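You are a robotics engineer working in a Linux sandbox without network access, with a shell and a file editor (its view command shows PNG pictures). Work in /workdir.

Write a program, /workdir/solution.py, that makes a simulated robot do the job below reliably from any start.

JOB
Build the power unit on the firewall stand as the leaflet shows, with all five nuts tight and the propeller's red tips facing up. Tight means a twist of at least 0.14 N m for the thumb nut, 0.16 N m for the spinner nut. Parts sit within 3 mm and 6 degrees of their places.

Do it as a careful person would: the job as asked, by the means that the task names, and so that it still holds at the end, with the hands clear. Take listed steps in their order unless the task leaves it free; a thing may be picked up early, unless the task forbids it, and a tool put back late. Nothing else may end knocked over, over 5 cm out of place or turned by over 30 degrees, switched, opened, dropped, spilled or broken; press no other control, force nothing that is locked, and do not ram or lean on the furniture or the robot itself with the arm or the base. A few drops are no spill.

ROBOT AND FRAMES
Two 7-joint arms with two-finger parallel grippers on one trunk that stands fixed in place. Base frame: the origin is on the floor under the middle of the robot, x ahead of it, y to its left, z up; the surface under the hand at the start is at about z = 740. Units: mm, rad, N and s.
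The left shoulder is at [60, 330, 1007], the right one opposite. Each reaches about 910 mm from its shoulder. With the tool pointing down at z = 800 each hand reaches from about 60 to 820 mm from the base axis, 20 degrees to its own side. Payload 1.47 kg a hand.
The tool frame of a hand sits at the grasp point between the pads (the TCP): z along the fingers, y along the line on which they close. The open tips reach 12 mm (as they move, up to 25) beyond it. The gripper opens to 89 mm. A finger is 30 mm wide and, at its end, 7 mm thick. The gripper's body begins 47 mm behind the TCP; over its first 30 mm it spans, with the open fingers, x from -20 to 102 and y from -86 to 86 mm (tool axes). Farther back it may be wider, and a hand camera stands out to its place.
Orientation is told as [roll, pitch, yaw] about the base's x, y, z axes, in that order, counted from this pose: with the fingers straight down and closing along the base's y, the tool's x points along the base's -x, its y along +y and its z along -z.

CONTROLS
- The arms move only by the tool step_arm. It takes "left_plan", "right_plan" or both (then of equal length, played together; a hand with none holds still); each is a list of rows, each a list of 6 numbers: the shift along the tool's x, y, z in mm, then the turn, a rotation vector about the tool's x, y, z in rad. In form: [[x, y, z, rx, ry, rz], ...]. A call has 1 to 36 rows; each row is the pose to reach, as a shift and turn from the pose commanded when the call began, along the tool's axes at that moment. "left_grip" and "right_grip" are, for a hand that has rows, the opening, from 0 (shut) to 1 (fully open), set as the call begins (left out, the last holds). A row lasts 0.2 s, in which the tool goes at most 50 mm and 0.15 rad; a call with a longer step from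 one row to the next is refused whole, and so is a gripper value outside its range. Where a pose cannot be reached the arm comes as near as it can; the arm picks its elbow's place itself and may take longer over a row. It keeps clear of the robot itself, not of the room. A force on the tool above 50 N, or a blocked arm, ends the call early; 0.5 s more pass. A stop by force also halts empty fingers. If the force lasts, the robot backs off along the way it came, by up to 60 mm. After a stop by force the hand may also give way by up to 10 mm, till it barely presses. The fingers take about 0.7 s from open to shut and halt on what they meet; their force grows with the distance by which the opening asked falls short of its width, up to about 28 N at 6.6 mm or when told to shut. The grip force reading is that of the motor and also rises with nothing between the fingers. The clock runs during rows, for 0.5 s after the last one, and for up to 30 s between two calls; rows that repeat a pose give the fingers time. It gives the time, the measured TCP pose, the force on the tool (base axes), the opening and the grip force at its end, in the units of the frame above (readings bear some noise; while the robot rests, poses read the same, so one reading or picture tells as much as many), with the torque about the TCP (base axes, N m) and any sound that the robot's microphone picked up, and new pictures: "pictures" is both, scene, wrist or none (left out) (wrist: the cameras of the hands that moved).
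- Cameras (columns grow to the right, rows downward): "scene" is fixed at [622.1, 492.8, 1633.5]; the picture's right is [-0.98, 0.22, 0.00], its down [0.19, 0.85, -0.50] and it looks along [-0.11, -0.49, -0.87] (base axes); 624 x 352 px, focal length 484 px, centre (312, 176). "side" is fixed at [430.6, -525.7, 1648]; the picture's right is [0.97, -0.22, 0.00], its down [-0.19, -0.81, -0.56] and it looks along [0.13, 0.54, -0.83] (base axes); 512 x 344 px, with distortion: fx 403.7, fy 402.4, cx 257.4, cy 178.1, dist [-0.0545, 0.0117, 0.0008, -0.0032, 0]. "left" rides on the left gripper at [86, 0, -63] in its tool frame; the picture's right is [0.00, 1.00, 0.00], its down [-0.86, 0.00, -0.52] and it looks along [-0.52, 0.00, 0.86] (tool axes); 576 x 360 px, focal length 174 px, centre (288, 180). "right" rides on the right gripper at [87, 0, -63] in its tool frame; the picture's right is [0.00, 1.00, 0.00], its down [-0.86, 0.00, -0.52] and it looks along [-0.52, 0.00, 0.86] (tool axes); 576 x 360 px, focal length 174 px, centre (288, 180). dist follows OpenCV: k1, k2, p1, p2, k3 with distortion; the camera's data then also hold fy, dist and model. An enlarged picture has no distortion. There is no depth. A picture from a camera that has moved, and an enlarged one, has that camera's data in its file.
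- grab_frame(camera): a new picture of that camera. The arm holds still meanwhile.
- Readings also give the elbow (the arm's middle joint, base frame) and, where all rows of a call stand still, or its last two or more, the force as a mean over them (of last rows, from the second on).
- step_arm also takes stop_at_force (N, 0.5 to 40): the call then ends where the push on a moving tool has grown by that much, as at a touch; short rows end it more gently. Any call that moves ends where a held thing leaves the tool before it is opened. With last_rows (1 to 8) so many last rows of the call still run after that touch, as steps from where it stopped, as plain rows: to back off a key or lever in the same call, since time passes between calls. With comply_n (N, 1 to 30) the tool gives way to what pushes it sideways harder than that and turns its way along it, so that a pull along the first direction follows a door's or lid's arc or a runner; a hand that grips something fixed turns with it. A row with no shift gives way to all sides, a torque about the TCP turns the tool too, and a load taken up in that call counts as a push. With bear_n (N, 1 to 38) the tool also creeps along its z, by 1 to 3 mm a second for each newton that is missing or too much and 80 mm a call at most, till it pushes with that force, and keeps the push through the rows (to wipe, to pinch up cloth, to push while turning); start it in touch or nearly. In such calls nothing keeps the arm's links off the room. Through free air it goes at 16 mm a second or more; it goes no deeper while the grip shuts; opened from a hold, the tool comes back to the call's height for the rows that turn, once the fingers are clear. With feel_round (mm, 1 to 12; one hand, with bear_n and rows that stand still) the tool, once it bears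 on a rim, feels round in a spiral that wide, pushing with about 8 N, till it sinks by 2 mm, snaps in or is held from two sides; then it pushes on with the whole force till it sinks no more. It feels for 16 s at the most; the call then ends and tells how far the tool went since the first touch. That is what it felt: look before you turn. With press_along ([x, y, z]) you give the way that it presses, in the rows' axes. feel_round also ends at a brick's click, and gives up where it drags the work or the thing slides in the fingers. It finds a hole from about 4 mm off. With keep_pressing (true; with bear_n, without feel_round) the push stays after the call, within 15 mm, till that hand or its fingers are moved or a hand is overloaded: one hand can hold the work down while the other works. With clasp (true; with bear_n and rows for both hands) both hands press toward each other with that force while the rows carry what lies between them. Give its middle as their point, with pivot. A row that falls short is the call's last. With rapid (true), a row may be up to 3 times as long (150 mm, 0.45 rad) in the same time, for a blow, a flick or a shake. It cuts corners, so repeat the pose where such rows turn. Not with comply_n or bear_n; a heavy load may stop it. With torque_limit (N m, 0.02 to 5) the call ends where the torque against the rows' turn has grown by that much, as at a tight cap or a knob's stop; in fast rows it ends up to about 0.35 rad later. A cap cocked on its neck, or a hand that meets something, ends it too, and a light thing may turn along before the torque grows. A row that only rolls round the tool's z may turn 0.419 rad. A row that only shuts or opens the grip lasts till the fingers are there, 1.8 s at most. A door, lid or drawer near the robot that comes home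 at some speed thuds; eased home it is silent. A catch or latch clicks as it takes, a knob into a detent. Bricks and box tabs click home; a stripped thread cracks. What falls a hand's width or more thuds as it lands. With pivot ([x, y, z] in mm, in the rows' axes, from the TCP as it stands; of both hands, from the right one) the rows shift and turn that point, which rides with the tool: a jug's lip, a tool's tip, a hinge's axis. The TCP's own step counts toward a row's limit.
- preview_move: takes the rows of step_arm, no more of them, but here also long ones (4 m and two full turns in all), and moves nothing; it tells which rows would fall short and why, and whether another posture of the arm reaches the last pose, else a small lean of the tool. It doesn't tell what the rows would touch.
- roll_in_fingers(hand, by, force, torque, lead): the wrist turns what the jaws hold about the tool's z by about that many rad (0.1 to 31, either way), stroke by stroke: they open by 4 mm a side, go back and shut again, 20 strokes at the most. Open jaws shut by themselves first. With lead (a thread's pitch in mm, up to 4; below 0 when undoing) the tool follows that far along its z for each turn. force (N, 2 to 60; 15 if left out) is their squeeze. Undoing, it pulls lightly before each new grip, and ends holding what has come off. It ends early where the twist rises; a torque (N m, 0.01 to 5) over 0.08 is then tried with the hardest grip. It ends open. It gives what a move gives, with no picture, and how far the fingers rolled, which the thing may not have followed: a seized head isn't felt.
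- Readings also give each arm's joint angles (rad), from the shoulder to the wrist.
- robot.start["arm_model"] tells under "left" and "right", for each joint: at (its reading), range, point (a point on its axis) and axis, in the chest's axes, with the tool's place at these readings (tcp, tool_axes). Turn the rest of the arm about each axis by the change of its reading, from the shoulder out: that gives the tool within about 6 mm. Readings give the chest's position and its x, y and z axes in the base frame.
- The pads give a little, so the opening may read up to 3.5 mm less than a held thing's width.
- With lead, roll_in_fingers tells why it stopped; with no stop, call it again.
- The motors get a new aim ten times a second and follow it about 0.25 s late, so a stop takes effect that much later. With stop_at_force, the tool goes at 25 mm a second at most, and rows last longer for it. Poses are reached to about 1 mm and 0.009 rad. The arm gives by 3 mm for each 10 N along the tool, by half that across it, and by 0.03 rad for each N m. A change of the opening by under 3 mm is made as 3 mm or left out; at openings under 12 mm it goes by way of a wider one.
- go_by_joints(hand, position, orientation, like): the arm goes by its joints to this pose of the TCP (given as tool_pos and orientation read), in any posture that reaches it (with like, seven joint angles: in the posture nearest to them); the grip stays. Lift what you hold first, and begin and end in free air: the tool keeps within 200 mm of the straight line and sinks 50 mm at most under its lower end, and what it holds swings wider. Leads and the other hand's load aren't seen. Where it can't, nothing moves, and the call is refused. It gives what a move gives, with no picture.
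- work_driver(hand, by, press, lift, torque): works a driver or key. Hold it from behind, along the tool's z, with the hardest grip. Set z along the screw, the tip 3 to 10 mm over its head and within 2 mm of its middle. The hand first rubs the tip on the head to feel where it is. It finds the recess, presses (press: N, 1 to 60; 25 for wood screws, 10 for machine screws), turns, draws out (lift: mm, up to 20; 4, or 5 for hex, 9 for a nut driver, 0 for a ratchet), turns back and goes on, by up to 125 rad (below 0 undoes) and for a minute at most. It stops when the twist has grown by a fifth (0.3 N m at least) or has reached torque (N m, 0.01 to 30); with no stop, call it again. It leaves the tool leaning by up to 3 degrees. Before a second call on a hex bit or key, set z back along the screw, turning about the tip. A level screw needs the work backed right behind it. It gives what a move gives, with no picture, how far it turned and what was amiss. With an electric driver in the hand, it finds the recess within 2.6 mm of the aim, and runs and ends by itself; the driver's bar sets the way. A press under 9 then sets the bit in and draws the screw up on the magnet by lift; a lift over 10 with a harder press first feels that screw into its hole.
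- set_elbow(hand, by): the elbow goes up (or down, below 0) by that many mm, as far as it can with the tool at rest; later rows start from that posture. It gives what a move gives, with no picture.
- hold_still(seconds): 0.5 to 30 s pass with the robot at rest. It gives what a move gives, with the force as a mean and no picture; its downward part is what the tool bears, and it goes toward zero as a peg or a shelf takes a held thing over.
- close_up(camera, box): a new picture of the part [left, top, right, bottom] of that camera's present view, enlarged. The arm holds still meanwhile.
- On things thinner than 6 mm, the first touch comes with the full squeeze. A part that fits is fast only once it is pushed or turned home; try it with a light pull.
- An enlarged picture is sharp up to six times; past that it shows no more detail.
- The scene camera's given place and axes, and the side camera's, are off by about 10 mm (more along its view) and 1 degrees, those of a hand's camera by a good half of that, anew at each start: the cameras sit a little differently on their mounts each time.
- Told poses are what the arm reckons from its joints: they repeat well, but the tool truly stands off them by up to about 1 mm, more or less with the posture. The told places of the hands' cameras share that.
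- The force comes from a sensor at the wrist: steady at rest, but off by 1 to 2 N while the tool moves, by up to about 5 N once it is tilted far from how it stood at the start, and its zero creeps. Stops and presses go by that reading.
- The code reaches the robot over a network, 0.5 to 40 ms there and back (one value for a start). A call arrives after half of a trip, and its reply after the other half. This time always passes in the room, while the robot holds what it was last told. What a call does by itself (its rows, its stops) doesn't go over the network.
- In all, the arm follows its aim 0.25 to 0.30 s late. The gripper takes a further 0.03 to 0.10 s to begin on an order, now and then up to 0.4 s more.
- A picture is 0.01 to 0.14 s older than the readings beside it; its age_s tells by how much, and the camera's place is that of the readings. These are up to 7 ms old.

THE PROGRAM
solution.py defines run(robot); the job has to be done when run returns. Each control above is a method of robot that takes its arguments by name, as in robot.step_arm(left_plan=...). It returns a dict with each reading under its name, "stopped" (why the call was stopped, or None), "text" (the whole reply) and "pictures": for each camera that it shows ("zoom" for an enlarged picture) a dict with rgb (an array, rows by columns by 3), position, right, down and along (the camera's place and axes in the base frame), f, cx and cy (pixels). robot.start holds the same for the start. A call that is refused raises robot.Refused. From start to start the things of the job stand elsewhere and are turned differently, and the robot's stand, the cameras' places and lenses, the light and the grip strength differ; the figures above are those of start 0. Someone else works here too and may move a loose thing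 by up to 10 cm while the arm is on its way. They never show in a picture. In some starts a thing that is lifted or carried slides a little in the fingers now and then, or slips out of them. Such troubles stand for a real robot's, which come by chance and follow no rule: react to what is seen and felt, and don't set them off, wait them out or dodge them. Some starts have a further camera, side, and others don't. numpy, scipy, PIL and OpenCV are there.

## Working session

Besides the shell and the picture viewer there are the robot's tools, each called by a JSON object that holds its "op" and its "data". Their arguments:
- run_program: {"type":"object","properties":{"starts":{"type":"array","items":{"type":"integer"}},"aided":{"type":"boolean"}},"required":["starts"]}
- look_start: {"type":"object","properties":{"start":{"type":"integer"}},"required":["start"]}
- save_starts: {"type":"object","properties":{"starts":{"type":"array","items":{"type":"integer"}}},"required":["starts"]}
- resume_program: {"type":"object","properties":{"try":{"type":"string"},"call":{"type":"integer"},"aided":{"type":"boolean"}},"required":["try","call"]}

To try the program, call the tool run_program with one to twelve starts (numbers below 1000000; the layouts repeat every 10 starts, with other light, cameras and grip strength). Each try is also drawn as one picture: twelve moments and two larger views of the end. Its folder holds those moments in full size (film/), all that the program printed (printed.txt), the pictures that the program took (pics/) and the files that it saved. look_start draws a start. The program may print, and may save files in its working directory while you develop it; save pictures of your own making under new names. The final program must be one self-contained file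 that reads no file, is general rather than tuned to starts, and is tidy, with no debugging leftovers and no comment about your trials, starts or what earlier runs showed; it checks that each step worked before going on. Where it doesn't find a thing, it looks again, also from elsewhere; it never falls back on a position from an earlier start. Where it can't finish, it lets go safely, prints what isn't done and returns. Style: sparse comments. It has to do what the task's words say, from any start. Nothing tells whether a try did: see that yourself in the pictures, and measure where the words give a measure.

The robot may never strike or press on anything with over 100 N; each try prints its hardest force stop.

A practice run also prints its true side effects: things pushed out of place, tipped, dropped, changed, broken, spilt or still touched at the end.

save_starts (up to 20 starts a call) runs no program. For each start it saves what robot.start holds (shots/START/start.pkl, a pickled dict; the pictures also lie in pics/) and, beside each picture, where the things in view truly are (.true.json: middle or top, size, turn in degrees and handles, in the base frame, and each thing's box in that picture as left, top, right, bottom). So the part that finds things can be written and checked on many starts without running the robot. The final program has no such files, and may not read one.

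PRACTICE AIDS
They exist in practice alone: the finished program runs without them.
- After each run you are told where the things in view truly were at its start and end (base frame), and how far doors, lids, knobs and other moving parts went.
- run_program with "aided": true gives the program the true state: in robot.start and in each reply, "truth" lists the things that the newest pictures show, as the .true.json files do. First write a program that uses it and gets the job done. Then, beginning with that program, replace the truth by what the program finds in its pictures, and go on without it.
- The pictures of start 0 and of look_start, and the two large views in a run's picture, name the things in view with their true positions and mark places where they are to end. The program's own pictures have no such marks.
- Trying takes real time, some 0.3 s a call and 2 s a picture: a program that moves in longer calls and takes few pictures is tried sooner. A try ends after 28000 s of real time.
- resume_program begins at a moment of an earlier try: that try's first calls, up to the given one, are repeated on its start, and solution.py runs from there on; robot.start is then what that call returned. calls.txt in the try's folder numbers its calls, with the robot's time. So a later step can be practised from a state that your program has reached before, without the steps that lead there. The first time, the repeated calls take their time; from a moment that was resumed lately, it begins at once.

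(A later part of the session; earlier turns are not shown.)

```bash
cd /workdir/dev; cat p5_see.py p6_cell.py
```

```text
# ---------------------------------------------------------------- the parts

SIZES = {  # radius, radius of the hole, height
    "controller": (13.5, 0.0, 15.0), "standoff": (7.0, 3.0, 25.0), "motor": (25.0, 0.0, 93.0),
    "nut": (9.8, 2.5, 12.0), "cowl": (77.0, 54.5, 88.0), "driver": (13.8, 4.25, 10.0),
    "propeller": (12.0, 4.25, 12.0), "washer": (13.0, 4.25, 4.0), "spinner": (13.3, 4.0, 37.0),
    "board": (45.0, 0.0, 8.0), "rest": (22.5, 0.0, 4.0)}
PROFILES = {
    "spinner": [(13.3, 0), (13.3, 13), (12.9, 18), (11.6, 24), (9.1, 30), (6.0, 34), (1.5, 37)],
    "cowl": [(76.7, 0), (76.7, 52), (76.0, 62), (73.5, 72), (67.0, 81), (57.5, 88)],
    "motor": [(25.0, 11), (25.0, 41)]}
BOXES = {"controller": (13, 27, 5.9), "board": (45, 118, 4), "rest": (35, 22.5, 2)}
SYMMETRY = {"controller": 2 * np.pi, "motor": np.pi / 2, "propeller": np.pi, "board": np.pi, "rest": np.pi}
ON_REST = TABLE + 22
LYING_TILT = {"nut": np.pi / 2, "standoff": np.pi / 2, "driver": np.pi / 2, "spinner": 1.87}


def convex_body(kind):
    """Points whose hull is the part's main body."""
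    if kind in BOXES:
        corners = np.array(list(itertools.product((1, -1), repeat=3)))
        return np.vstack([corners * (BOXES[kind] - bevel) for bevel in 1 - np.eye(3)]) + BOXES[kind][2] * UP
    radius, _, height = SIZES[kind]
    return np.vstack([ring(r, z, 48) for r, z in PROFILES.get(kind, [(radius, 0), (radius, height)])])


def ring(radius, z, count=16):
    return arc(z * UP, radius, count)[:, :3]


def patch(xs, ys, z):
    return np.array(list(itertools.product(xs, ys, [z])), float)


def rectangle(left, right, near, far, z, count):
    corners = np.array([[left, near, z], [right, near, z], [right, far, z], [left, far, z]], float)
    return np.vstack([line(a, b, count) for a, b in zip(corners, np.roll(corners, -1, axis=0))])


def crosswise(outline):
    return np.vstack([placed(outline, 0, rot_z((k + 0.5) * np.pi / 2)) for k in range(4)])


BODIES = {kind: convex_body(kind) for kind in SIZES}
MOTOR_ARMS = crosswise(np.vstack([
    line([32, -9.3, 0], [60, -9.3, 0], 12), arc(np.array([60.0, 0, 0]), 9.3, 14, 0, np.pi / 2),
    line([60, 9.3, 0], [32, 9.3, 0], 12), flipped(arc(np.array([60.0, 0, 0]), 3.0, 14))]))
BLADES = np.array([-100, -85, -70, -55, 55, 70, 85, 100])
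MARKS = {  # the paints that a part shows, and where
    "board": [("brown", patch((-38, 0, 38), np.arange(-110, 111, 20), 8))],
    "rest": [("slate", patch(np.arange(-30, 31, 10), (-19, 19), 4))],
    "cowl": [("yellow", ring(62, 85, 40))],
    "motor": [("grey", ring(20, 42)), ("grey", crosswise(rectangle(35, 64, -6, 6, 3, 4))[:, :3])],
    "controller": [("blue", rectangle(-12, 12, -26, 26, 11, 8)[:, :3]), ("steel", patch((-8, 0, 8), range(4, 24, 3), 12))],
    "propeller": [("red", patch((-132, -124, 124, 132), (-3, 0, 3), 6)), ("blade", patch(BLADES, (-8, 0, 8), 6))],
    "standoff": [("steel", ring(5, 25))],
    "washer": [("steel", np.vstack([ring(7, 4), ring(11, 4)]))],
    "driver": [("grey", np.vstack([ring(7, 10), ring(12, 9), ring(11, 3)]))],
    "nut": [("brass", np.vstack([ring(5, 11), ring(8, 10), ring(8, 2)]))],
    "spinner": [("chrome", np.vstack([ring(r, z, 8) for r, z in ((9, 4), (9, 11), (8, 18), (6, 25), (3, 31))]))]}


class Part:
    """foot is the middle of its underside; the third of its axes points to its top."""

    def __init__(self, kind, foot, yaw=0.0, tilt=0.0):
        self.kind, self.foot, self.axes = kind, np.array(foot, float), rot_z(yaw) @ rot_y(tilt)
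        self.radius, self.hole, self.height = SIZES[kind]

    @property
    def yaw(self):
        return bearing(self.axes[:, 1]) - np.pi / 2

    @property
    def tilt(self):
        return np.arccos(np.clip(self.axes[2, 2], -1, 1))

    @property
    def lying(self):
        return self.tilt > 0.8

    @property
    def unusual(self):
        """Whether it rests in a way that takes more to believe."""
        if self.kind == "propeller":
            return abs(self.foot[2] - ON_REST) > 10
        return self.kind != "nut" and self.lying != (self.kind == "spinner")

    @property
    def middle(self):
        return self.foot + self.axes[:, 2] * self.height / 2

    @property
    def top(self):
        return self.points()[:, 2].max() if self.lying else self.foot[2] + self.height

    @property
    def frame(self):
        """How wide a picture of it has to be."""
        return {"controller": 85, "motor": 170, "cowl": 200, "propeller": 75, "spinner": 65}.get(self.kind, 55)

    def points(self):
        return BODIES[self.kind] @ self.axes.T + self.foot

    def solids(self):
        at, z, yaw = self.foot, self.foot[2], self.yaw
        if self.lying:
            heights = self.points()[:, 2]
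            return [Solid(self.middle, (self.height / 2, self.radius), heights.min(), heights.max(), yaw)]
        if self.kind == "controller":
            return [Solid(at, (13.5, 27.5), z, z + 15, yaw)]
        if self.kind == "motor":
            return [Solid(at, r, z, z + h) for r, h in ((25, 43), (19, 48), (12.5, 53), (4, 93))] + [
                Solid(at, (69, 9), z, z + 3, yaw + a) for a in (np.pi / 4, -np.pi / 4)]
        if self.kind == "cowl":
            return [Solid(at, r, z, z + h, bore=b) for r, b, h in ((78, 68, 70), (72, 60, 80), (64, 54, 88))]
        if self.kind == "propeller":
            return [Solid(at, 12, z, z + 12), Solid(at, (25, 8.5), z, z + 12, yaw)] + [
                Solid(at + way * 82 * heading(yaw), (58, 13), z - 2, z + 14, yaw) for way in (1, -1)]
        if self.kind == "board":
            return [Solid(at, (45, 118), z, z + 8, yaw), Solid(at + self.axes @ [-24, -96, 0], (17, 7), z, z + 16, yaw)
                    ] + [Solid(at + self.axes @ [24, y, 0], 3, z, z + 18) for y in (-46, 2, 50, 98)]
        if self.kind == "rest":
            return [Solid(at, (35, 22.5), z, z + 4, yaw), Solid(at, 10, z, z + 22), Solid(at, 4, z, z + 30)]
        return [Solid(at, self.radius, z, z + self.height)]

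    # ------------------------------------------------------------ how it looks

    def silhouette(self, view, count):
        pixels = view.project(self.points())
        order = cv2.convexHull(pixels.astype(np.float32), returnPoints=False, clockwise=True)[:, 0]
        order = np.r_[order, order[0]]
        ends = np.r_[0, np.cumsum(np.linalg.norm(np.diff(pixels[order], axis=0), axis=1))]
        place = np.interp((np.arange(count) + 0.5) / count * ends[-1], ends, np.arange(len(ends)))
        first, second = (BODIES[self.kind][order[place.astype(int) + k]] for k in (0, 1))
        return np.hstack([first + (place % 1)[:, None] * (second - first), unit(second - first)])

    def outline(self, view):
        """The edges that show in a picture, in the part's own frame."""
        eye = (view.eye - self.foot) @ self.axes
        if self.kind == "motor":
            arms = MOTOR_ARMS.copy()
            arms[:, 2] = 3.0 * (np.sum(np.cross(arms[:, 3:], UP) * (eye - arms[:, :3]), axis=1) < 0)
            return np.vstack([arms, self.silhouette(view, 50)])
        edges = [self.silhouette(view, 30 if self.kind in ("standoff", "propeller") else 70)]
        if self.kind == "controller":
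            edges.append(rectangle(-10, 10, 1, 25, 11.8, 10))
        elif self.kind == "spinner" and self.lying:
            edges += [arc(z * UP, self.radius, 16, bearing(eye), 1.0) for z in (0, 13)]
        elif self.kind == "spinner":
            edges.append(arc(13 * UP, self.radius, 50, bearing(eye), 1.6))
        elif self.hole and not 0 < eye[2] < self.height:
            face = self.height * UP * (eye[2] > 0)
            rings = np.vstack([flipped(arc(face, self.hole, 80 if self.kind == "cowl" else 30))]
                              + [arc(face, self.radius, 50)] * (self.kind != "cowl"))
            edges.append(rings if eye[2] > 0 else flipped(rings))
        return np.vstack(edges)

    def likeness(self, view, shifts=np.zeros((1, 3))):
        """How much the picture looks like the part, from 0 to 1, at each of the shifts."""
        def painted(paint, points):
            pixels = view.project(points @ self.axes.T + self.foot + shifts[:, None])
            seen = view.inside(pixels, 1)
            return np.sum(view.sample(pixels, paint) * seen, axis=1) / np.maximum(seen.sum(axis=1), len(points) / 2)

        marks, outline = MARKS[self.kind], self.outline(view)
        facing = unit(view.eye - self.middle) @ self.axes
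        if self.kind == "standoff" and self.lying:
            marks = [("steel", np.vstack([ring(3, z, 6) for z in (3, 12, 22)]))]
        elif self.kind == "spinner" and self.lying:
            flutes = [self.radius * heading(bearing(facing) + a) for a in np.linspace(-0.8, 0.8, 12)]
            outline = np.vstack([outline] + [line(at + UP, at + 12 * UP, 4) for at in flutes])
        elif self.kind == "spinner":  # only the patch that mirrors the ceiling stands out
            marks = [("chrome", 23 * UP + 13 * unit(facing + UP) + np.vstack([ring(3, 0), ring(6, -1.5)]))]
        rim = self.silhouette(view, 24)[:, :3]
        halo = rim + 4 * unit(rim - BODIES[self.kind].mean(axis=0))
        paint = np.mean([painted(*mark) for mark in marks], axis=0) - 0.8 * painted(marks[0][0], halo)
        gap = max(1.3, 0.7 * view.scale(self.middle))
        return (paint + edge_scores(view, placed(outline, self.foot, self.axes), shifts, gap)) / 2

    def seek(self, view, within, turns=(0.0,), pivot=None):
        """Moves the part to the shift, and the turn about pivot, at which it looks most like the picture."""
        shifts, foot, axes, best = level_grid(within, within / 4), self.foot, self.axes, (-1.0, None, None)
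        pivot = self.middle if pivot is None else pivot
        for turn in turns:
            self.foot, self.axes = pivot + rot_z(turn) @ (foot - pivot), rot_z(turn) @ axes
            scores = self.likeness(view, shifts)
            if scores.max() > best[0]:
                best = scores.max(), self.foot + shifts[np.argmax(scores)], self.axes
        score, self.foot, self.axes = best
        return score

    def fit(self, view, spread, frame=np.eye(3)):
        """Fits the part to the picture's edges, and gives the share of its outline that was found.

        spread: how far it may be off along and about the axes of frame.
        """
        middle, axes, x = self.middle, self.axes, np.zeros(6)
        tolerance = max(0.9, 0.25 * view.scale(middle))

        def pose(x):
            turned = rot(frame @ x[3:]) @ axes
            return middle + frame @ x[:3] - turned[:, 2] * self.height / 2, turned

        for reaches in ((3.5, 2.5), (2.5, 2, 2)):
            outline = self.outline(view)
            x, share = fit_outline([view], lambda x, _: placed(outline, *pose(x)), x, np.maximum(spread, 1e-4),
                                   tolerance * np.array(reaches), tolerance=tolerance)
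            self.foot, self.axes = pose(x)
        return share

    def locate(self, view, within):
        """Finds a part that stands or lies within so many mm of where it is thought to be; gives its likeness."""
        turns = self.lying or self.kind in SYMMETRY and self.kind != "propeller"
        reach = 0.3 if self.lying or self.kind == "controller" else 0.08
        while within > 1.5:
            self.seek(view, within, np.linspace(-reach, reach, 7) if turns else [0.0])
            within, reach = within / 3.5, reach / 3
        share = self.fit(view, [1, 1, 0, 0, 0, 0.05 * turns])
        score = (2 * self.likeness(view)[0] + share) / 3
        if view.size[0] < 1000: note("locate", view, kind=self.kind, foot=self.foot, axes=self.axes, share=score, pts=placed(self.outline(view), self.foot, self.axes))  #DBG
        return score

    def locate_held(self, view, yaw):
        """Finds the part between fingers that point along yaw; that it has slid or tilted has to show clearly."""
        foot, axes, turn = self.foot, self.axes, 0.03 * (self.kind in ("controller", "motor"))
        fits = [(0.33, foot, axes)]
        for shift in patch(range(-8, 9), (-1.5, 0, 1.5), 0) @ rot_z(yaw).T:
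            for spread, doubt in (([1.5, 1.5, 0, 0, 0, turn], 0.0), ([1.5, 1.5, 2, 0.004, 0.05, turn], 0.08)):
                self.foot, self.axes = foot + shift, axes
                share = self.fit(view, spread, rot_z(yaw))
                fits.append((share - doubt - 0.02 * np.linalg.norm(self.foot - foot), self.foot, self.axes))
        share, self.foot, self.axes = max(fits, key=lambda fit: fit[0])
        note("held", view, kind=self.kind, foot=self.foot, axes=self.axes, share=share, pts=placed(self.outline(view), self.foot, self.axes))  #DBG
        self.share = share  #DBG

    def follow_blades(self, view):
        """Turns a propeller to where the ends of its blades show in a wide picture."""
        turns = np.linspace(-0.45, 0.45, 181)
        reaches = np.r_[np.arange(-134, -90, 3), np.arange(92, 135, 3)]
        points = self.foot + 6 * UP + reaches[:, None] * np.array([heading(self.yaw + t) for t in turns])[:, None]
        pixels = view.project(points)
        paint = np.where(np.abs(reaches) > 120, view.sample(pixels, "red"), 0.3 * view.sample(pixels, "blade"))
        amount = np.sum(paint * view.inside(pixels, 1), axis=1)
        near = np.abs(turns - turns[np.argmax(np.convolve(amount, np.hanning(25), "same"))]) < 0.15
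        if amount.max() > 1.5:
            self.axes = rot_z(np.average(turns, weights=near * np.maximum(amount - amount.max() / 3, 0))) @ self.axes
        if view.size[0] < 1000: note("blades", view, kind=self.kind, foot=self.foot, axes=self.axes, share=amount.max(), pts=self.foot + 6 * UP + np.outer(reaches, heading(self.yaw)))  #DBG


# ---------------------------------------------------------------- the work place

DOME = np.array([np.cos(e) * heading(a) - np.sin(e) * UP for e in (0, 0.6, 1.2) for a in np.arange(10) * 0.628])
FITTINGS = [  # boxes in the stand's frame: x, y, half sizes and top
    (0, 0, 85, 85, PLATE_Z), (0, 21.75, 17.5, 9.75, WALL_Z + 5), (0, -21.75, 17.5, 9.75, WALL_Z + 5),
    (-175, -410, 18, 77, 802), (-80, -410, 22, 48, 788), (-180, -540, 60, 65, 790), (40, -413, 47, 23, 748),
    (40, -420, 6, 52, 770), (40, -427, 6, 45, 800), (40, -434, 6, 38, 852),
    (165, 205, 15, 8, 800), (165, -205, 15, 8, 800)]


class Cell:
    """The hands, what stands around them and the ways between it."""

    def __init__(self, robot):
        self.robot = robot
        self.hands = [Hand(robot, "right"), Hand(robot, "left")]
        self.stand = None
        self.parts, self.holders, self.built = [], [], []

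    def other(self, hand):
        return self.hands[hand is self.hands[0]]

    def on_stand(self, x, y, z):
        return at_height(self.stand[:3] + rot_z(self.stand[3]) @ [x, y, 0], z)

    def from_stand(self, points):
        return (points - self.stand[:3]) @ rot_z(self.stand[3])

    def stud(self, index, z):
        return self.on_stand(*STUD_CIRCLE * heading(np.pi / 4 + index * np.pi / 2)[:2], z)

    def solids(self, but=None):
        fixed = [Solid(self.stand, (3000, 3000), 0, TABLE), Solid(self.stand, 72, 0, WALL_Z),
                 Solid(self.stand, 81, LIP_Z - 6, LIP_Z)]
        fixed += [Solid(self.stud(i, 0), 4.5, 0, STUD_Z) for i in range(4)]
        fixed += [Solid(self.on_stand(x, y, 0), half, 0, top, self.stand[3]) for x, y, *half, top in FITTINGS]
        things = self.parts + self.holders + self.built
        return fixed + [solid for thing in things if thing is not but for solid in thing.solids()]

    def room(self, hand, joints, shape, solids):
        """Slack and clearance of a posture; shape: points of the hand and its load in the tool frame."""
        tcp, axes, pivots, _ = hand.frames(joints)
        arm = np.vstack([pivots[4] + t * (pivots[3] - pivots[4]) + 65 * DOME for t in (0, 0.2, 0.4, 0.6)])
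        solids = solids + [Solid(self.other(hand).parking, 110, 1000, 1400)]
        return hand.slack(joints, pivots[4]), min(
            clearance(shape @ axes.T + tcp, solids, self.stand), clearance(arm, solids, self.stand))

    def margin(self, hand, poses, shape, solids):
        """The least slack and clearance along poses."""
        least, joints = np.array([99.0, 99.0]), None
        for pose in poses:
            before, joints = joints, hand.solve(pose, joints)
            if joints is None or (before is not None and np.abs(joints - before).max() > 0.7):
                return -np.ones(2)
            least = np.minimum(least, self.room(hand, joints, shape, solids))
            if least.min() < 0:
                break
        return least

    def exits(self, hand, pose, joints, shape, solids, gap):
        """Poses in free air that lie in a clear straight line from pose, each with its joints."""
        if joints is None:
            return []
        inward = heading(bearing(hand.shoulder - pose[:3]))
        least = min(self.room(hand, joints, shape, solids)[1], 0.6 * gap) - 2
        found = [(pose, joints)]
        for way in (UP, UP + 0.4 * inward, UP + 1.2 * inward, -tool_axes(*pose[3:])[:, 2]):
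            last = joints
            for length in range(15, 250, 15):
                out = lifted(pose, length * way)
                last = hand.solve(out, last)
                if last is None or out[2] > 1080 or self.room(hand, last, shape, solids)[1] < least:
                    break
                if length % 45 == 0 or length == 15:
                    found.append((out, last))
        return [(out, last) for out, last in found if self.room(hand, last, shape, solids)[1] > gap]

    def route(self, hand, goal, shape):
        """The pose from which the arm can go by its joints to a place over goal, and the joints there."""
        solids = self.solids()

        def detour(pair):
            (first, _), (last, _) = pair
            return first[2] + last[2] + apart(first, hand.pose) + apart(last, goal)

        for gap in (20, 9):
            pairs = itertools.product(self.exits(hand, hand.pose, hand.joints, shape, solids, gap),
                                      self.exits(hand, goal, hand.solve(goal), shape, solids, gap))
            for (first, begin), (_, end) in sorted(pairs, key=detour):
                count = int(np.abs(end - begin).max() * 400 / gap) + 2
                order = np.linspace(0, 1, count)[np.argsort(np.arange(count) % 5)]
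                if all(self.room(hand, begin + t * (end - begin), shape, solids)[1] > gap for t in order):
                    return first, end
            say("travel: none", gap, hand.pose, goal)  #DBG
        raise Failed("there is no clear way for the arm")

    def travel(self, hand, goal, opening=None, load=None):
        """Takes the hand to a pose: straight up, over by its joints and straight down, as low as is clear."""
        shape = hand_shape(hand.opening if opening is None else max(opening, hand.opening))
        first, joints = self.route(hand, goal, shape if load is None else np.vstack([shape, load]))
        hand.stopped = None
        if first is not hand.pose:
            hand.move(first)
        if not hand.stopped:
            hand.swing(joints)
        if not hand.stopped:
            hand.move(goal, opening)
        if hand.stopped or np.linalg.norm(hand.tcp - goal[:3]) > 5:
            say("travel: short", hand.stopped, hand.pose, goal)  #DBG
            raise Failed("the part slipped" if load is not None and hand.opening < 3 else "the arm was held up")

    def park(self, hand):
        if np.linalg.norm(hand.tcp - hand.parking) > 10:
            self.travel(hand, np.r_[hand.parking, hand.outward(hand.parking), 0])

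    def use(self, hand):
        """Clears the other hand away, and shifts all places to where this one reckons the stand to be."""
        self.park(self.other(hand))
        if hand.stand is not None:
            for thing in self.parts + self.holders + self.built:
                thing.foot = thing.foot + hand.stand[:3] - self.stand[:3]
            self.stand = hand.stand

    def vantage(self, hand, point, height, turn=0.0, lean=0.3):
        """A pose whose camera looks down on point, or comes as near to that as the arm can."""
        solids = self.solids()
        inward = heading(bearing(hand.shoulder - point))
        for back in range(0, 320, 15):
            eye = point + height * UP + back * inward
            yaw = hand.outward(eye) + turn
            for tilt in (lean, lean / 2, 0):
                pose = np.r_[eye - tool_axes(yaw, tilt) @ hand.lens_place, yaw, tilt]
                slack, clear = self.margin(hand, [pose], hand_shape(FULL_OPEN), solids)
                if slack > 10 and clear > 22:
                    return pose
        raise Failed("there is no place to look from")


# ---------------------------------------------------------------- looking round

BLOBS = {  # the radius of the blob that a part's first paint makes, and how far off its centre may be
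    "board": (45, 80), "rest": (25, 24), "cowl": (70, 30), "motor": (28, 20), "propeller": (8, 4),
    "controller": (14, 20), "nut": (10, 5), "driver": (14, 7), "washer": (13, 5), "spinner": (10, 9),
    "standoff": (7, 4)}
LOOKOUTS = [[(20, 170), (-120, 275), (-250, 120)], [(50, 50), (-10, 290), (-140, 60), (-280, 250)]]


class Looker(Cell):
    def find_stand(self):
        for _ in range(3):
            for camera in ("right", "left", "scene"):
                view = View(self.robot.grab_frame(camera=camera)["pictures"][camera], np.zeros(6))
                pose = spot_stand(view, [680, 0], 280)
                if pose is not None:
                    self.stand = pose * [1, 1, 0, 1]
                    return
            for hand in self.hands:
                hand.shift([30, 40 * hand.side, 0])
        raise Failed("the stand was not found")

    def learn_camera(self, hand):
        """Looks at the stand from several sides, to find both its place and how the camera sits."""
        self.use(hand)
        views, poses, centre = [], [], self.on_stand(0, 0, WALL_Z)
        for extra in (0, 30):
            for turn, lean, height in ((2.1, 0.0, 220), (1.1, 0.1, 200), (0.0, 0.1, 290), (0.0, 0.6, 190),
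                                       (-1.1, 0.1, 200), (-2.1, 0.0, 220)):
                self.travel(hand, self.vantage(hand, centre, height + extra, -turn * hand.side, lean), FULL_OPEN)
                view = hand.look(centre, 200)
                pose = spot_stand(view, centre, 40)
                if pose is not None:
                    views.append(view)
                    poses.append(pose)
            if len(views) >= 5:
                hand.mount, hand.stand, share = calibrate(views, poses)
                say("calib", hand.name, len(views), hand.stand, share)  #DBG
                if share > 0.6:
                    self.stand = hand.stand
                    return
        raise Failed("the stand could not be measured")

    def bears(self, kind, point, level):
        """Whether a part at point can rest at that level."""
        x, y, _ = self.from_stand(point)
        if x < -465 or not -358 < y < 318:
            return False
        if level == COWL_TOP_Z:
            return np.hypot(x, y) < 200 and any(part.kind == "cowl" for part in self.built)
        if kind == "propeller":
            return True
        if max(abs(x), abs(y)) < 85:
            return level == (WALL_Z if np.hypot(x, y) < 72 else PLATE_Z)
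        boards = [holder.solids() for holder in self.holders if holder.kind == "board"]
        under = [solid for solids in boards for solid in solids[:2 if kind == "washer" else 1]]
        floor = max([TABLE] + [s.high for s in under if s.distance(at_height(point, TABLE + 4)[None])[0] < 0])
        return abs(floor - level) < 1

    def guesses(self, kind, view, blob, solids):
        """The ways in which a part may rest so that it shows at blob, each with its likeness."""
        levels = (WALL_Z, TABLE + 16, PLATE_Z, TABLE + 8, TABLE)
        for tilt in sorted({0.0, LYING_TILT.get(kind, 0.0)}):
            model = Part(kind, np.zeros(3), 0.0, tilt)
            mark = model.middle if tilt else MARKS[kind][0][1][:, 2].mean() * UP + [128 * (kind == "propeller"), 0, 0]
            height = mark[2] - model.points()[:, 2].min() if tilt else mark[2]
            for level in (COWL_TOP_Z, ON_REST, TABLE) if kind == "propeller" else levels:
                pivot = view.on_level(view.project(blob), level + height)
                sight_line = pivot + np.outer(np.arange(3, 200, 3), unit(view.eye - pivot))
                if not self.bears(kind, pivot, level) or clearance(sight_line, solids, self.stand) < 0:
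                    continue
                if kind in ("board", "rest"):
                    turns = self.stand[3] + np.linspace(-0.3, 0.3, 7)
                elif tilt:
                    turns = np.arange(0, 2 * np.pi if kind == "spinner" else np.pi, 0.26)
                else:
                    turns = np.arange(0, *{"propeller": (2 * np.pi, 0.06), "controller": (2 * np.pi, 0.17),
                                           "motor": (np.pi / 2, 0.13)}.get(kind, (1, 1)))
                part = Part(kind, pivot - mark, 0.0, tilt)
                if part.seek(view, BLOBS[kind][1], turns, pivot) > 0.25:
                    yield part.locate(view, max(BLOBS[kind][1] / 3, 2)) - 0.1 * part.unusual, part

    def candidates(self, kind, views):
        (paint, marks), solids = MARKS[kind][0], self.solids()
        for view, level in itertools.product(views, (TABLE, COWL_TOP_Z) if kind == "propeller" else (TABLE,)):
            centre = self.on_stand(-150, 0, level + marks[:, 2].mean())
            for blob in view.blobs(paint, BLOBS[kind][0], centre, 400)[:40]:
                yield from self.guesses(kind, view, blob, solids)

    def interpret(self, views, wanted):
        """Finds the wanted parts in the views: the large ones first, as they hide and mimic the small ones."""
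        self.parts, self.holders = [], []
        for kinds in (("board", "rest"), ("cowl", "motor", "propeller", "controller"),
                      ("nut", "driver", "washer", "spinner", "standoff")):
            known = self.holders if "board" in kinds else self.parts
            found = [guess for kind in kinds if kind in wanted or known is self.holders
                     for guess in self.candidates(kind, views)]
            for score, part in sorted(found, key=lambda guess: -guess[0]):
                plain = part.kind in ("nut", "washer") or part.kind == "standoff" and not part.lying
                taken = [solid for thing in self.parts + self.built for solid in thing.solids()]
                core = part.foot + np.outer(np.linspace(0.4, 1, 5), part.height * part.axes[:, 2])
                if (score > (0.66 if plain else 0.48) and clearance(core, taken, self.stand) > 3
                        and sum(thing.kind == part.kind for thing in known) < max(wanted.count(part.kind), 1)):
                    known.append(part)
                    part.score = score  #DBG

    def survey(self, wanted, thorough=False):
        """Finds the loose parts; looks from further places if any is missing."""
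        seen = []
        for lookouts in LOOKOUTS:
            for hand in sorted(self.hands, key=lambda h: np.linalg.norm(h.tcp - h.parking) < 10):
                self.use(hand)
                for x, y in lookouts:
                    point = self.on_stand(x, y * hand.side, TABLE)
                    turn = wrap(self.stand[3] + np.pi - hand.outward(point))
                    self.travel(hand, self.vantage(hand, point, 300, turn), FULL_OPEN)
                    view = hand.panorama()
                    seen.append((view, view.eye - hand.stand[:3]))
                    note("pano", view, stand=hand.stand, hand=hand.name, wanted=wanted, built=[(p.kind, p.foot, p.yaw) for p in self.built])  #DBG
            for view, offset in seen:
                view.eye = self.stand[:3] + offset
            self.interpret([view for view, _ in seen], wanted)
            report_survey(self, wanted)  #DBG
            if len(self.parts) == len(wanted) and not thorough:
                return
```

```bash
cd /workdir/dev; cat p7_grip.py
```

```text
# ---------------------------------------------------------------- grips

LEANS = (0.0, 0.2, 0.35, 0.5, 0.7, 0.9)
ALL_YAWS = np.radians(np.arange(0, 360, 10))
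RISES = {"controller": 6.5, "standoff": 10.0, "motor": 26.0, "nut": 2.0, "driver": 2.0, "propeller": 1.0,
         "washer": -2.0, "spinner": 2.5}
OVERLAPS = {"standoff": 5.5, "nut": 4.5, "driver": 4.0, "propeller": 6.0}
CORNER_REACH = {"standoff": 9.0, "spinner": 9.0, "nut": 12.5, "driver": 12.0}
COWL_WIDTH = 86.0
RIGHTING_LEANS = {"nut": (0.0, -0.15), "driver": (0.0, -0.15), "standoff": (-0.2,), "spinner": (-0.45, -0.35)}
RIGHTED_LEAN = 1.1


class Grip:
    """A part between the fingers of a hand at pose: its foot and axes in the tool frame."""

    def __init__(self, hand, part, pose, width):
        self.hand, self.part, self.start, self.width = hand, part, pose, width
        self.firm, self.loose = (FULL_OPEN, width - 22) if part.kind == "cowl" else (0.0, width + 12)
        self.way_in, self.way_out = UP, 0 * UP
        self.record(pose)

    def record(self, pose):
        axes = tool_axes(*pose[3:])
        self.foot, self.axes = axes.T @ (self.part.foot - pose[:3]), axes.T @ self.part.axes

    def follow(self, pose):
        """Puts the part where it is with the hand at pose."""
        axes = tool_axes(*pose[3:])
        self.part.foot, self.part.axes = pose[:3] + axes @ self.foot, axes @ self.axes

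    def holds(self):
        return self.part.kind == "cowl" or -4.5 < self.hand.opening - self.width < 2.5

    def foot_height(self):
        return (self.hand.tcp + self.hand.axes @ self.foot)[2]

    def upright_lean(self):
        return np.arctan2(self.axes[0, 2], -self.axes[2, 2])

    def turn(self, lean):
        """The part's yaw less the hand's."""
        return bearing(tool_axes(0, lean) @ self.axes[:, 1]) - np.pi / 2

    def pose(self, foot, yaw, lean):
        return np.r_[foot - tool_axes(yaw, lean) @ self.foot, yaw, lean]

    def resting(self, spot, yaw, lean):
        """The pose at which the part touches the table at spot, or else the fingers nearly do."""
        axes = tool_axes(yaw, lean)
        body = (BODIES[self.part.kind] @ self.axes.T + self.foot) @ axes.T
        fingers = np.vstack([hand_shape(self.width), hand_shape(self.loose)]) @ axes[2]
        lowest = min(body[:, 2].min(), (axes @ self.foot)[2], fingers.min() - 1)
        return np.r_[at_height(spot - body.mean(axis=0), TABLE - lowest), yaw, lean]

    def load(self):
        """Points on the held part, in the tool frame."""
        self.follow(self.hand.pose)
        points = np.vstack([solid.points() for solid in self.part.solids()])
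        return ((self.part.points() if self.part.lying else points) - self.hand.tcp) @ self.hand.axes


def pinch(hand, part, yaw, lean, width, anchor, low, along, shallow=False):
    """The grip whose fingertips pass over anchor, along mm off their middle, and come down to z = low.

    A shallow grip only just overlaps the part, and the fingers open less for it.
    """
    z = low + 15 * abs(np.sin(lean)) + along * np.sin(lean)
    if shallow:
        z = max(z, part.top - OVERLAPS[part.kind])
    tcp = at_height(anchor, z) - tool_axes(yaw, lean) @ [along, 0, tip_depth(width)]
    grip = Grip(hand, part, np.r_[tcp, yaw, lean], width)
    grip.loose -= 4 * shallow
    return [grip] if z < part.top - min(3.4, part.height / 2.1) else []


def carrying_grips(hand, part, lean, cramped=False):
    """The grips with one lean; the cramped ones are many more, and less sure."""
    alongs = (-11, -5, 0, 5, 11) if cramped else [-min(30 * lean, CORNER_REACH.get(part.kind, 0))]
    if part.kind == "washer" and lean > 0 and not cramped:
        alongs = [-12]
    grips = []
    if part.kind == "cowl":
        for yaw in ALL_YAWS if lean > 0.3 else ():
            tcp = part.foot + 87 * UP - tool_axes(yaw, lean)[:, 2] * (tip_depth(COWL_WIDTH) - 12 - 20 * lean)
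            grips.append(Grip(hand, part, np.r_[tcp, yaw, lean], COWL_WIDTH))
    elif part.lying:
        bottom, anchor = part.points()[:, 2].min(), part.foot + min(part.height / 2, 12) * part.axes[:, 2]
        for yaw, along in itertools.product(part.yaw + np.array([0, np.pi]), alongs):
            grips += pinch(hand, part, yaw, lean, 2 * part.radius, anchor, bottom + 1.5, along)
            if part.height < 2 * part.radius:
                grips += pinch(hand, part, yaw + np.pi / 2, lean, part.height, anchor, bottom + 10, along)
    else:
        yaws = np.r_[ALL_YAWS, ALL_YAWS + 0.087] if cramped else ALL_YAWS
        yaws = part.yaw + np.array([0, np.pi]) if part.kind in ("controller", "propeller") else yaws
        width = 54.0 if part.kind == "controller" else 2 * part.radius
        low = max(part.foot[2] + RISES[part.kind], TABLE + 1)
        for yaw, along in itertools.product(yaws, alongs):
            grips += pinch(hand, part, yaw, lean, width, part.foot, low, along, cramped and part.kind in OVERLAPS)
    return grips


def righting_grips(hand, part):
    """Grips on a lying part from which raising the camera's side stands it up."""
    ends = [(part.foot, part.axes[:, 2])]
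    if part.kind != "spinner":
        ends.append((part.foot + part.height * part.axes[:, 2], -part.axes[:, 2]))
    low = part.points()[:, 2].min() + 1.5
    return [grip for (end, way), lean in itertools.product(ends, RIGHTING_LEANS[part.kind])
            for grip in pinch(hand, part, bearing(way) + np.pi, lean, 2 * part.radius, end + 13 * way, low, 0.0)]


# ---------------------------------------------------------------- taking and setting down

class Handler(Looker):
    def __init__(self, robot):
        super().__init__(robot)
        self.held, self.tried = None, {hand: np.zeros((0, 5)) for hand in self.hands}

    def remember(self, hand, pose):
        self.tried[hand] = np.vstack([self.tried[hand], pose])

    def repeats(self, hand, pose):
        """How often the hand has gripped in much the same way at the same place."""
        change = self.tried[hand] - pose
        change[:, 3] = wrap(change[:, 3])
        return np.all(np.abs(change) < [12, 12, 12, 0.5, 0.12], axis=1).sum()

    def ease(self, hand, pose, back, opening, solids):
        """How comfortably the hand gets from back mm away to a pose; None if it does not."""
        shape = hand_shape(opening)
        if clearance(shape @ tool_axes(*pose[3:]).T + pose[:3], solids, self.stand) < 0.5:
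            return None
        count = int(np.linalg.norm(back) / 30) + 2
        slack, clear = self.margin(hand, [lifted(pose, t * back + 4 * UP) for t in np.linspace(1, 0, count)],
                                   shape, solids)
        if slack < 4 or clear < 1.5:
            return None
        return min(slack, 30) / 6 + min(clear, 9) - 1.5 * abs(wrap(pose[3] - hand.outward(pose[:3]))) - 3 * abs(pose[4])

    def way_out(self, part):
        """The shortest level shift after which nothing hangs over the part."""
        overhead = [solid for solid in self.solids(part) if solid.low > part.top - 2]
        column = np.vstack([part.points()[::3] + z * UP for z in range(0, 70, 10)])
        shifts = sorted(level_grid(20, 4), key=np.linalg.norm)
        return next((s for s in shifts if clearance(column + s, overhead, self.stand) > 2), shifts[0])

    def ease_of_taking(self, grip, solids, way_out):
        """Also settles from where the hand comes: from above or, failing that, along its fingers."""
        hand, axes = grip.hand, tool_axes(*grip.start[3:])
        rise = grip.part.top + 20 - (hand_shape(grip.loose) @ axes[2]).min() - grip.start[2]
        for cost, way in enumerate((UP, -axes[:, 2])):
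            grip.way_in, grip.way_out = way * rise / way[2], way_out
            score = self.ease(hand, grip.start, grip.way_in, grip.loose, solids)
            if score is not None and (not way_out.any() or self.ease(
                    hand, lifted(grip.start, way_out), grip.way_in, grip.width, solids) is not None):
                return score - cost - 4 * self.repeats(hand, grip.start)
        return None

    def feasible(self, part, grips):
        """Those of the grips that the hands can get to, the easiest first."""
        solids, way_out = self.solids(part), self.way_out(part)
        rated = [(self.ease_of_taking(grip, solids, way_out), grip) for grip in grips]
        return [grip for _, grip in sorted((r for r in rated if r[0] is not None), key=lambda r: -r[0])]

    def ways_down(self, grip, lean):
        """Poses that set the gripped part on a free spot of the table, the easiest first."""
        hand, solids = grip.hand, self.solids(grip.part)
        span = grip.foot + np.outer(np.linspace(-140, 140, 29), grip.axes[:, 0]) * (grip.part.kind == "propeller")
        spots = level_grid(260, 15) + self.on_stand(-260, 0, TABLE + 3)
        spots = spots[(self.from_stand(spots)[:, 0] > -400) & (spots[:, 0] > 340)]
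        space = np.min([solid.distance(spots) for solid in solids[1:]], axis=0) - grip.part.radius
        merit = np.minimum(space, 75) - 0.1 * np.linalg.norm(spots[:, :2] - [440, 40 * hand.side], axis=1)
        for _ in range(4):
            spot = spots[np.argmax(merit - 1000 * (space < 25))]
            merit[np.linalg.norm(spots - spot, axis=1) < 80] -= 500
            poses = [grip.resting(spot, yaw, lean) for yaw in ALL_YAWS[::2]]
            rated = [(self.ease(hand, pose, 40 * UP, grip.loose, solids), pose) for pose in poses
                     if clearance(span @ tool_axes(*pose[3:]).T + pose[:3], solids[1:], self.stand) > 15]
            yield from (pose for _, pose in sorted((r for r in rated if r[0] is not None), key=lambda r: -r[0]))

    def plan_righting(self, part):
        for grip in self.feasible(part, [grip for hand in self.hands for grip in righting_grips(hand, part)]):
            for pose in self.ways_down(grip, RIGHTED_LEAN):
                return grip, pose
        return None

    def plan_relay(self, part, helps=lambda part: True):
        """A grip and a pose that put the part on a free spot, such that it helps."""
        for cramped, leans in ((False, LEANS), (True, np.arange(-0.55, 1.2, 0.1))):
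            grips = [grip for hand in self.hands for lean in leans for grip in carrying_grips(hand, part, lean, cramped)]
            for grip in self.feasible(part, grips)[:6]:
                for pose in itertools.islice(self.ways_down(grip, grip.start[4]), 24):
                    grip.follow(pose)
                    helped = helps(part)
                    grip.follow(grip.start)
                    if helped:
                        return grip, pose
        return None

    def lookout(self, grip, pose):
        """The lowest pose over the one given from which the camera has a clear view of the part."""
        hand, solids = grip.hand, self.solids(grip.part)[1:]
        for higher in (lifted(pose, rise * UP) for rise in range(0, 150, 20)):
            eye = higher[:3] + tool_axes(*pose[3:]) @ hand.lens_place
            if (clearance(np.linspace(grip.part.middle, eye, 40)[8:], solids, self.stand) > 4
                    and hand.solve(higher) is not None):
                return higher
        return pose

    def sight(self, hand, part, within):
        """Measures a part anew from where the hand is; gives its likeness."""
        score = part.locate(hand.look(part.middle, part.frame + within), within)
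        if part.kind == "propeller":
            part.follow_blades(hand.look())
        return score

    def take(self, grip):
        hand, part, (yaw, lean) = grip.hand, grip.part, grip.start[3:]
        self.use(hand)
        self.remember(hand, grip.start)
        expected, expected_axes, expected_yaw = part.foot, part.axes, part.yaw
        for rise in (0, 50):
            over = lifted(grip.pose(expected, yaw, lean), grip.way_in + rise * UP)
            self.travel(hand, self.lookout(grip, over), grip.loose)
            score = self.sight(hand, part, 10)
            say("seen", part.kind, hand.name, grip.start, part.foot - expected, score, true_error(part))  #DBG
            if score > 0.4:
                break
            part.foot, part.axes = expected, expected_axes
        else:
            raise Failed("it is no longer where it was seen")
        grip.start = grip.pose(part.foot, yaw + wrap(part.yaw - expected_yaw), lean)
        if apart(part.foot, expected) > 3.5 and self.ease(hand, grip.start, grip.way_in, grip.loose,
                                                          self.solids(part)) is None:
            raise Failed("it has been moved")
        hand.move(lifted(grip.start, grip.way_in), pace=10, stop_at_force=10)
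        if not hand.stopped:
            hand.move(grip.start, pace=4, stop_at_force=6)
        if hand.tcp[2] > grip.start[2] + 2:
            say("down", hand.tcp - grip.start[:3], hand.stopped, hand.force)  #DBG
            raise Failed("the fingers met something")
        hand.grip(grip.firm)
        say("shut", hand.opening, hand.reading("grip_force"), hand.force)  #DBG
        if not grip.holds():
            raise Failed("the fingers missed it")
        grip.record(hand.pose)
        grip.foot[1] -= (grip.foot + grip.axes[:, 2] * part.height / 2)[1]
        self.parts.remove(part)
        self.held = grip
        if grip.way_out.any():
            hand.shift(grip.way_out + 3 * UP, pace=5)
        pegs = [solid.high - part.foot[2] for solid in self.solids() if solid.distance(part.middle[None])[0] < 0]
        hand.shift(grip.way_in + 2 * UP if grip.way_in[:2].any() and not pegs else (max(pegs + [16]) + 6) * UP, pace=11)
        self.check(grip)

    def check(self, grip):
        if not grip.holds() or "left the tool" in (grip.hand.stopped or ""):
            say("slip", grip.part.kind, grip.hand.pose, grip.hand.opening, grip.hand.stopped)  #DBG
            self.held = None
            raise Failed("it slipped out of the fingers")

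    def release(self, grip):
        """Opens the fingers and lifts them just clear of the part."""
        hand = grip.hand
        grip.follow(hand.pose)
        hand.grip(grip.loose)
        self.held = None
        tips = (hand_shape(grip.loose) @ hand.axes[2]).min() + hand.tcp[2]
        hand.shift((min(grip.part.top - tips, 35) + 6) * UP, pace=15)

    def set_down(self, grip, pose):
        hand, part = grip.hand, grip.part
        self.travel(hand, lifted(pose, 25 * UP), load=grip.load())
        self.check(grip)
        hand.move(lifted(pose, 6 * UP))
        hand.move(pose, pace=1, stop_at_force=3)
        self.release(grip)
        if abs(pose[4] - grip.start[4]) > 0.5:
            lower_end = part.foot + part.height * part.axes[:, 2] * (part.axes[2, 2] < 0)
            part = Part(part.kind, at_height(lower_end, TABLE))
        say("set down", part.kind, pose, hand.stopped)  #DBG
        self.parts.append(part)

    def carry(self, grip, pose):
        self.take(grip)
        self.set_down(grip, pose)

    def let_go(self):
        """Ends whatever was going on: sets a held part down, and opens the fingers."""
        grip = self.held
        if grip is not None and grip.holds():
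            for pose in itertools.islice(self.ways_down(grip, grip.start[4]), 3):
                with contextlib.suppress(Failed, self.robot.Refused):
                    self.set_down(grip, pose)
                if self.held is None:
                    break
        if self.held is not None:
            if grip.holds():
                grip.hand.shift((TABLE - grip.foot_height()) * UP, pace=4, stop_at_force=4)
            self.release(grip)
```

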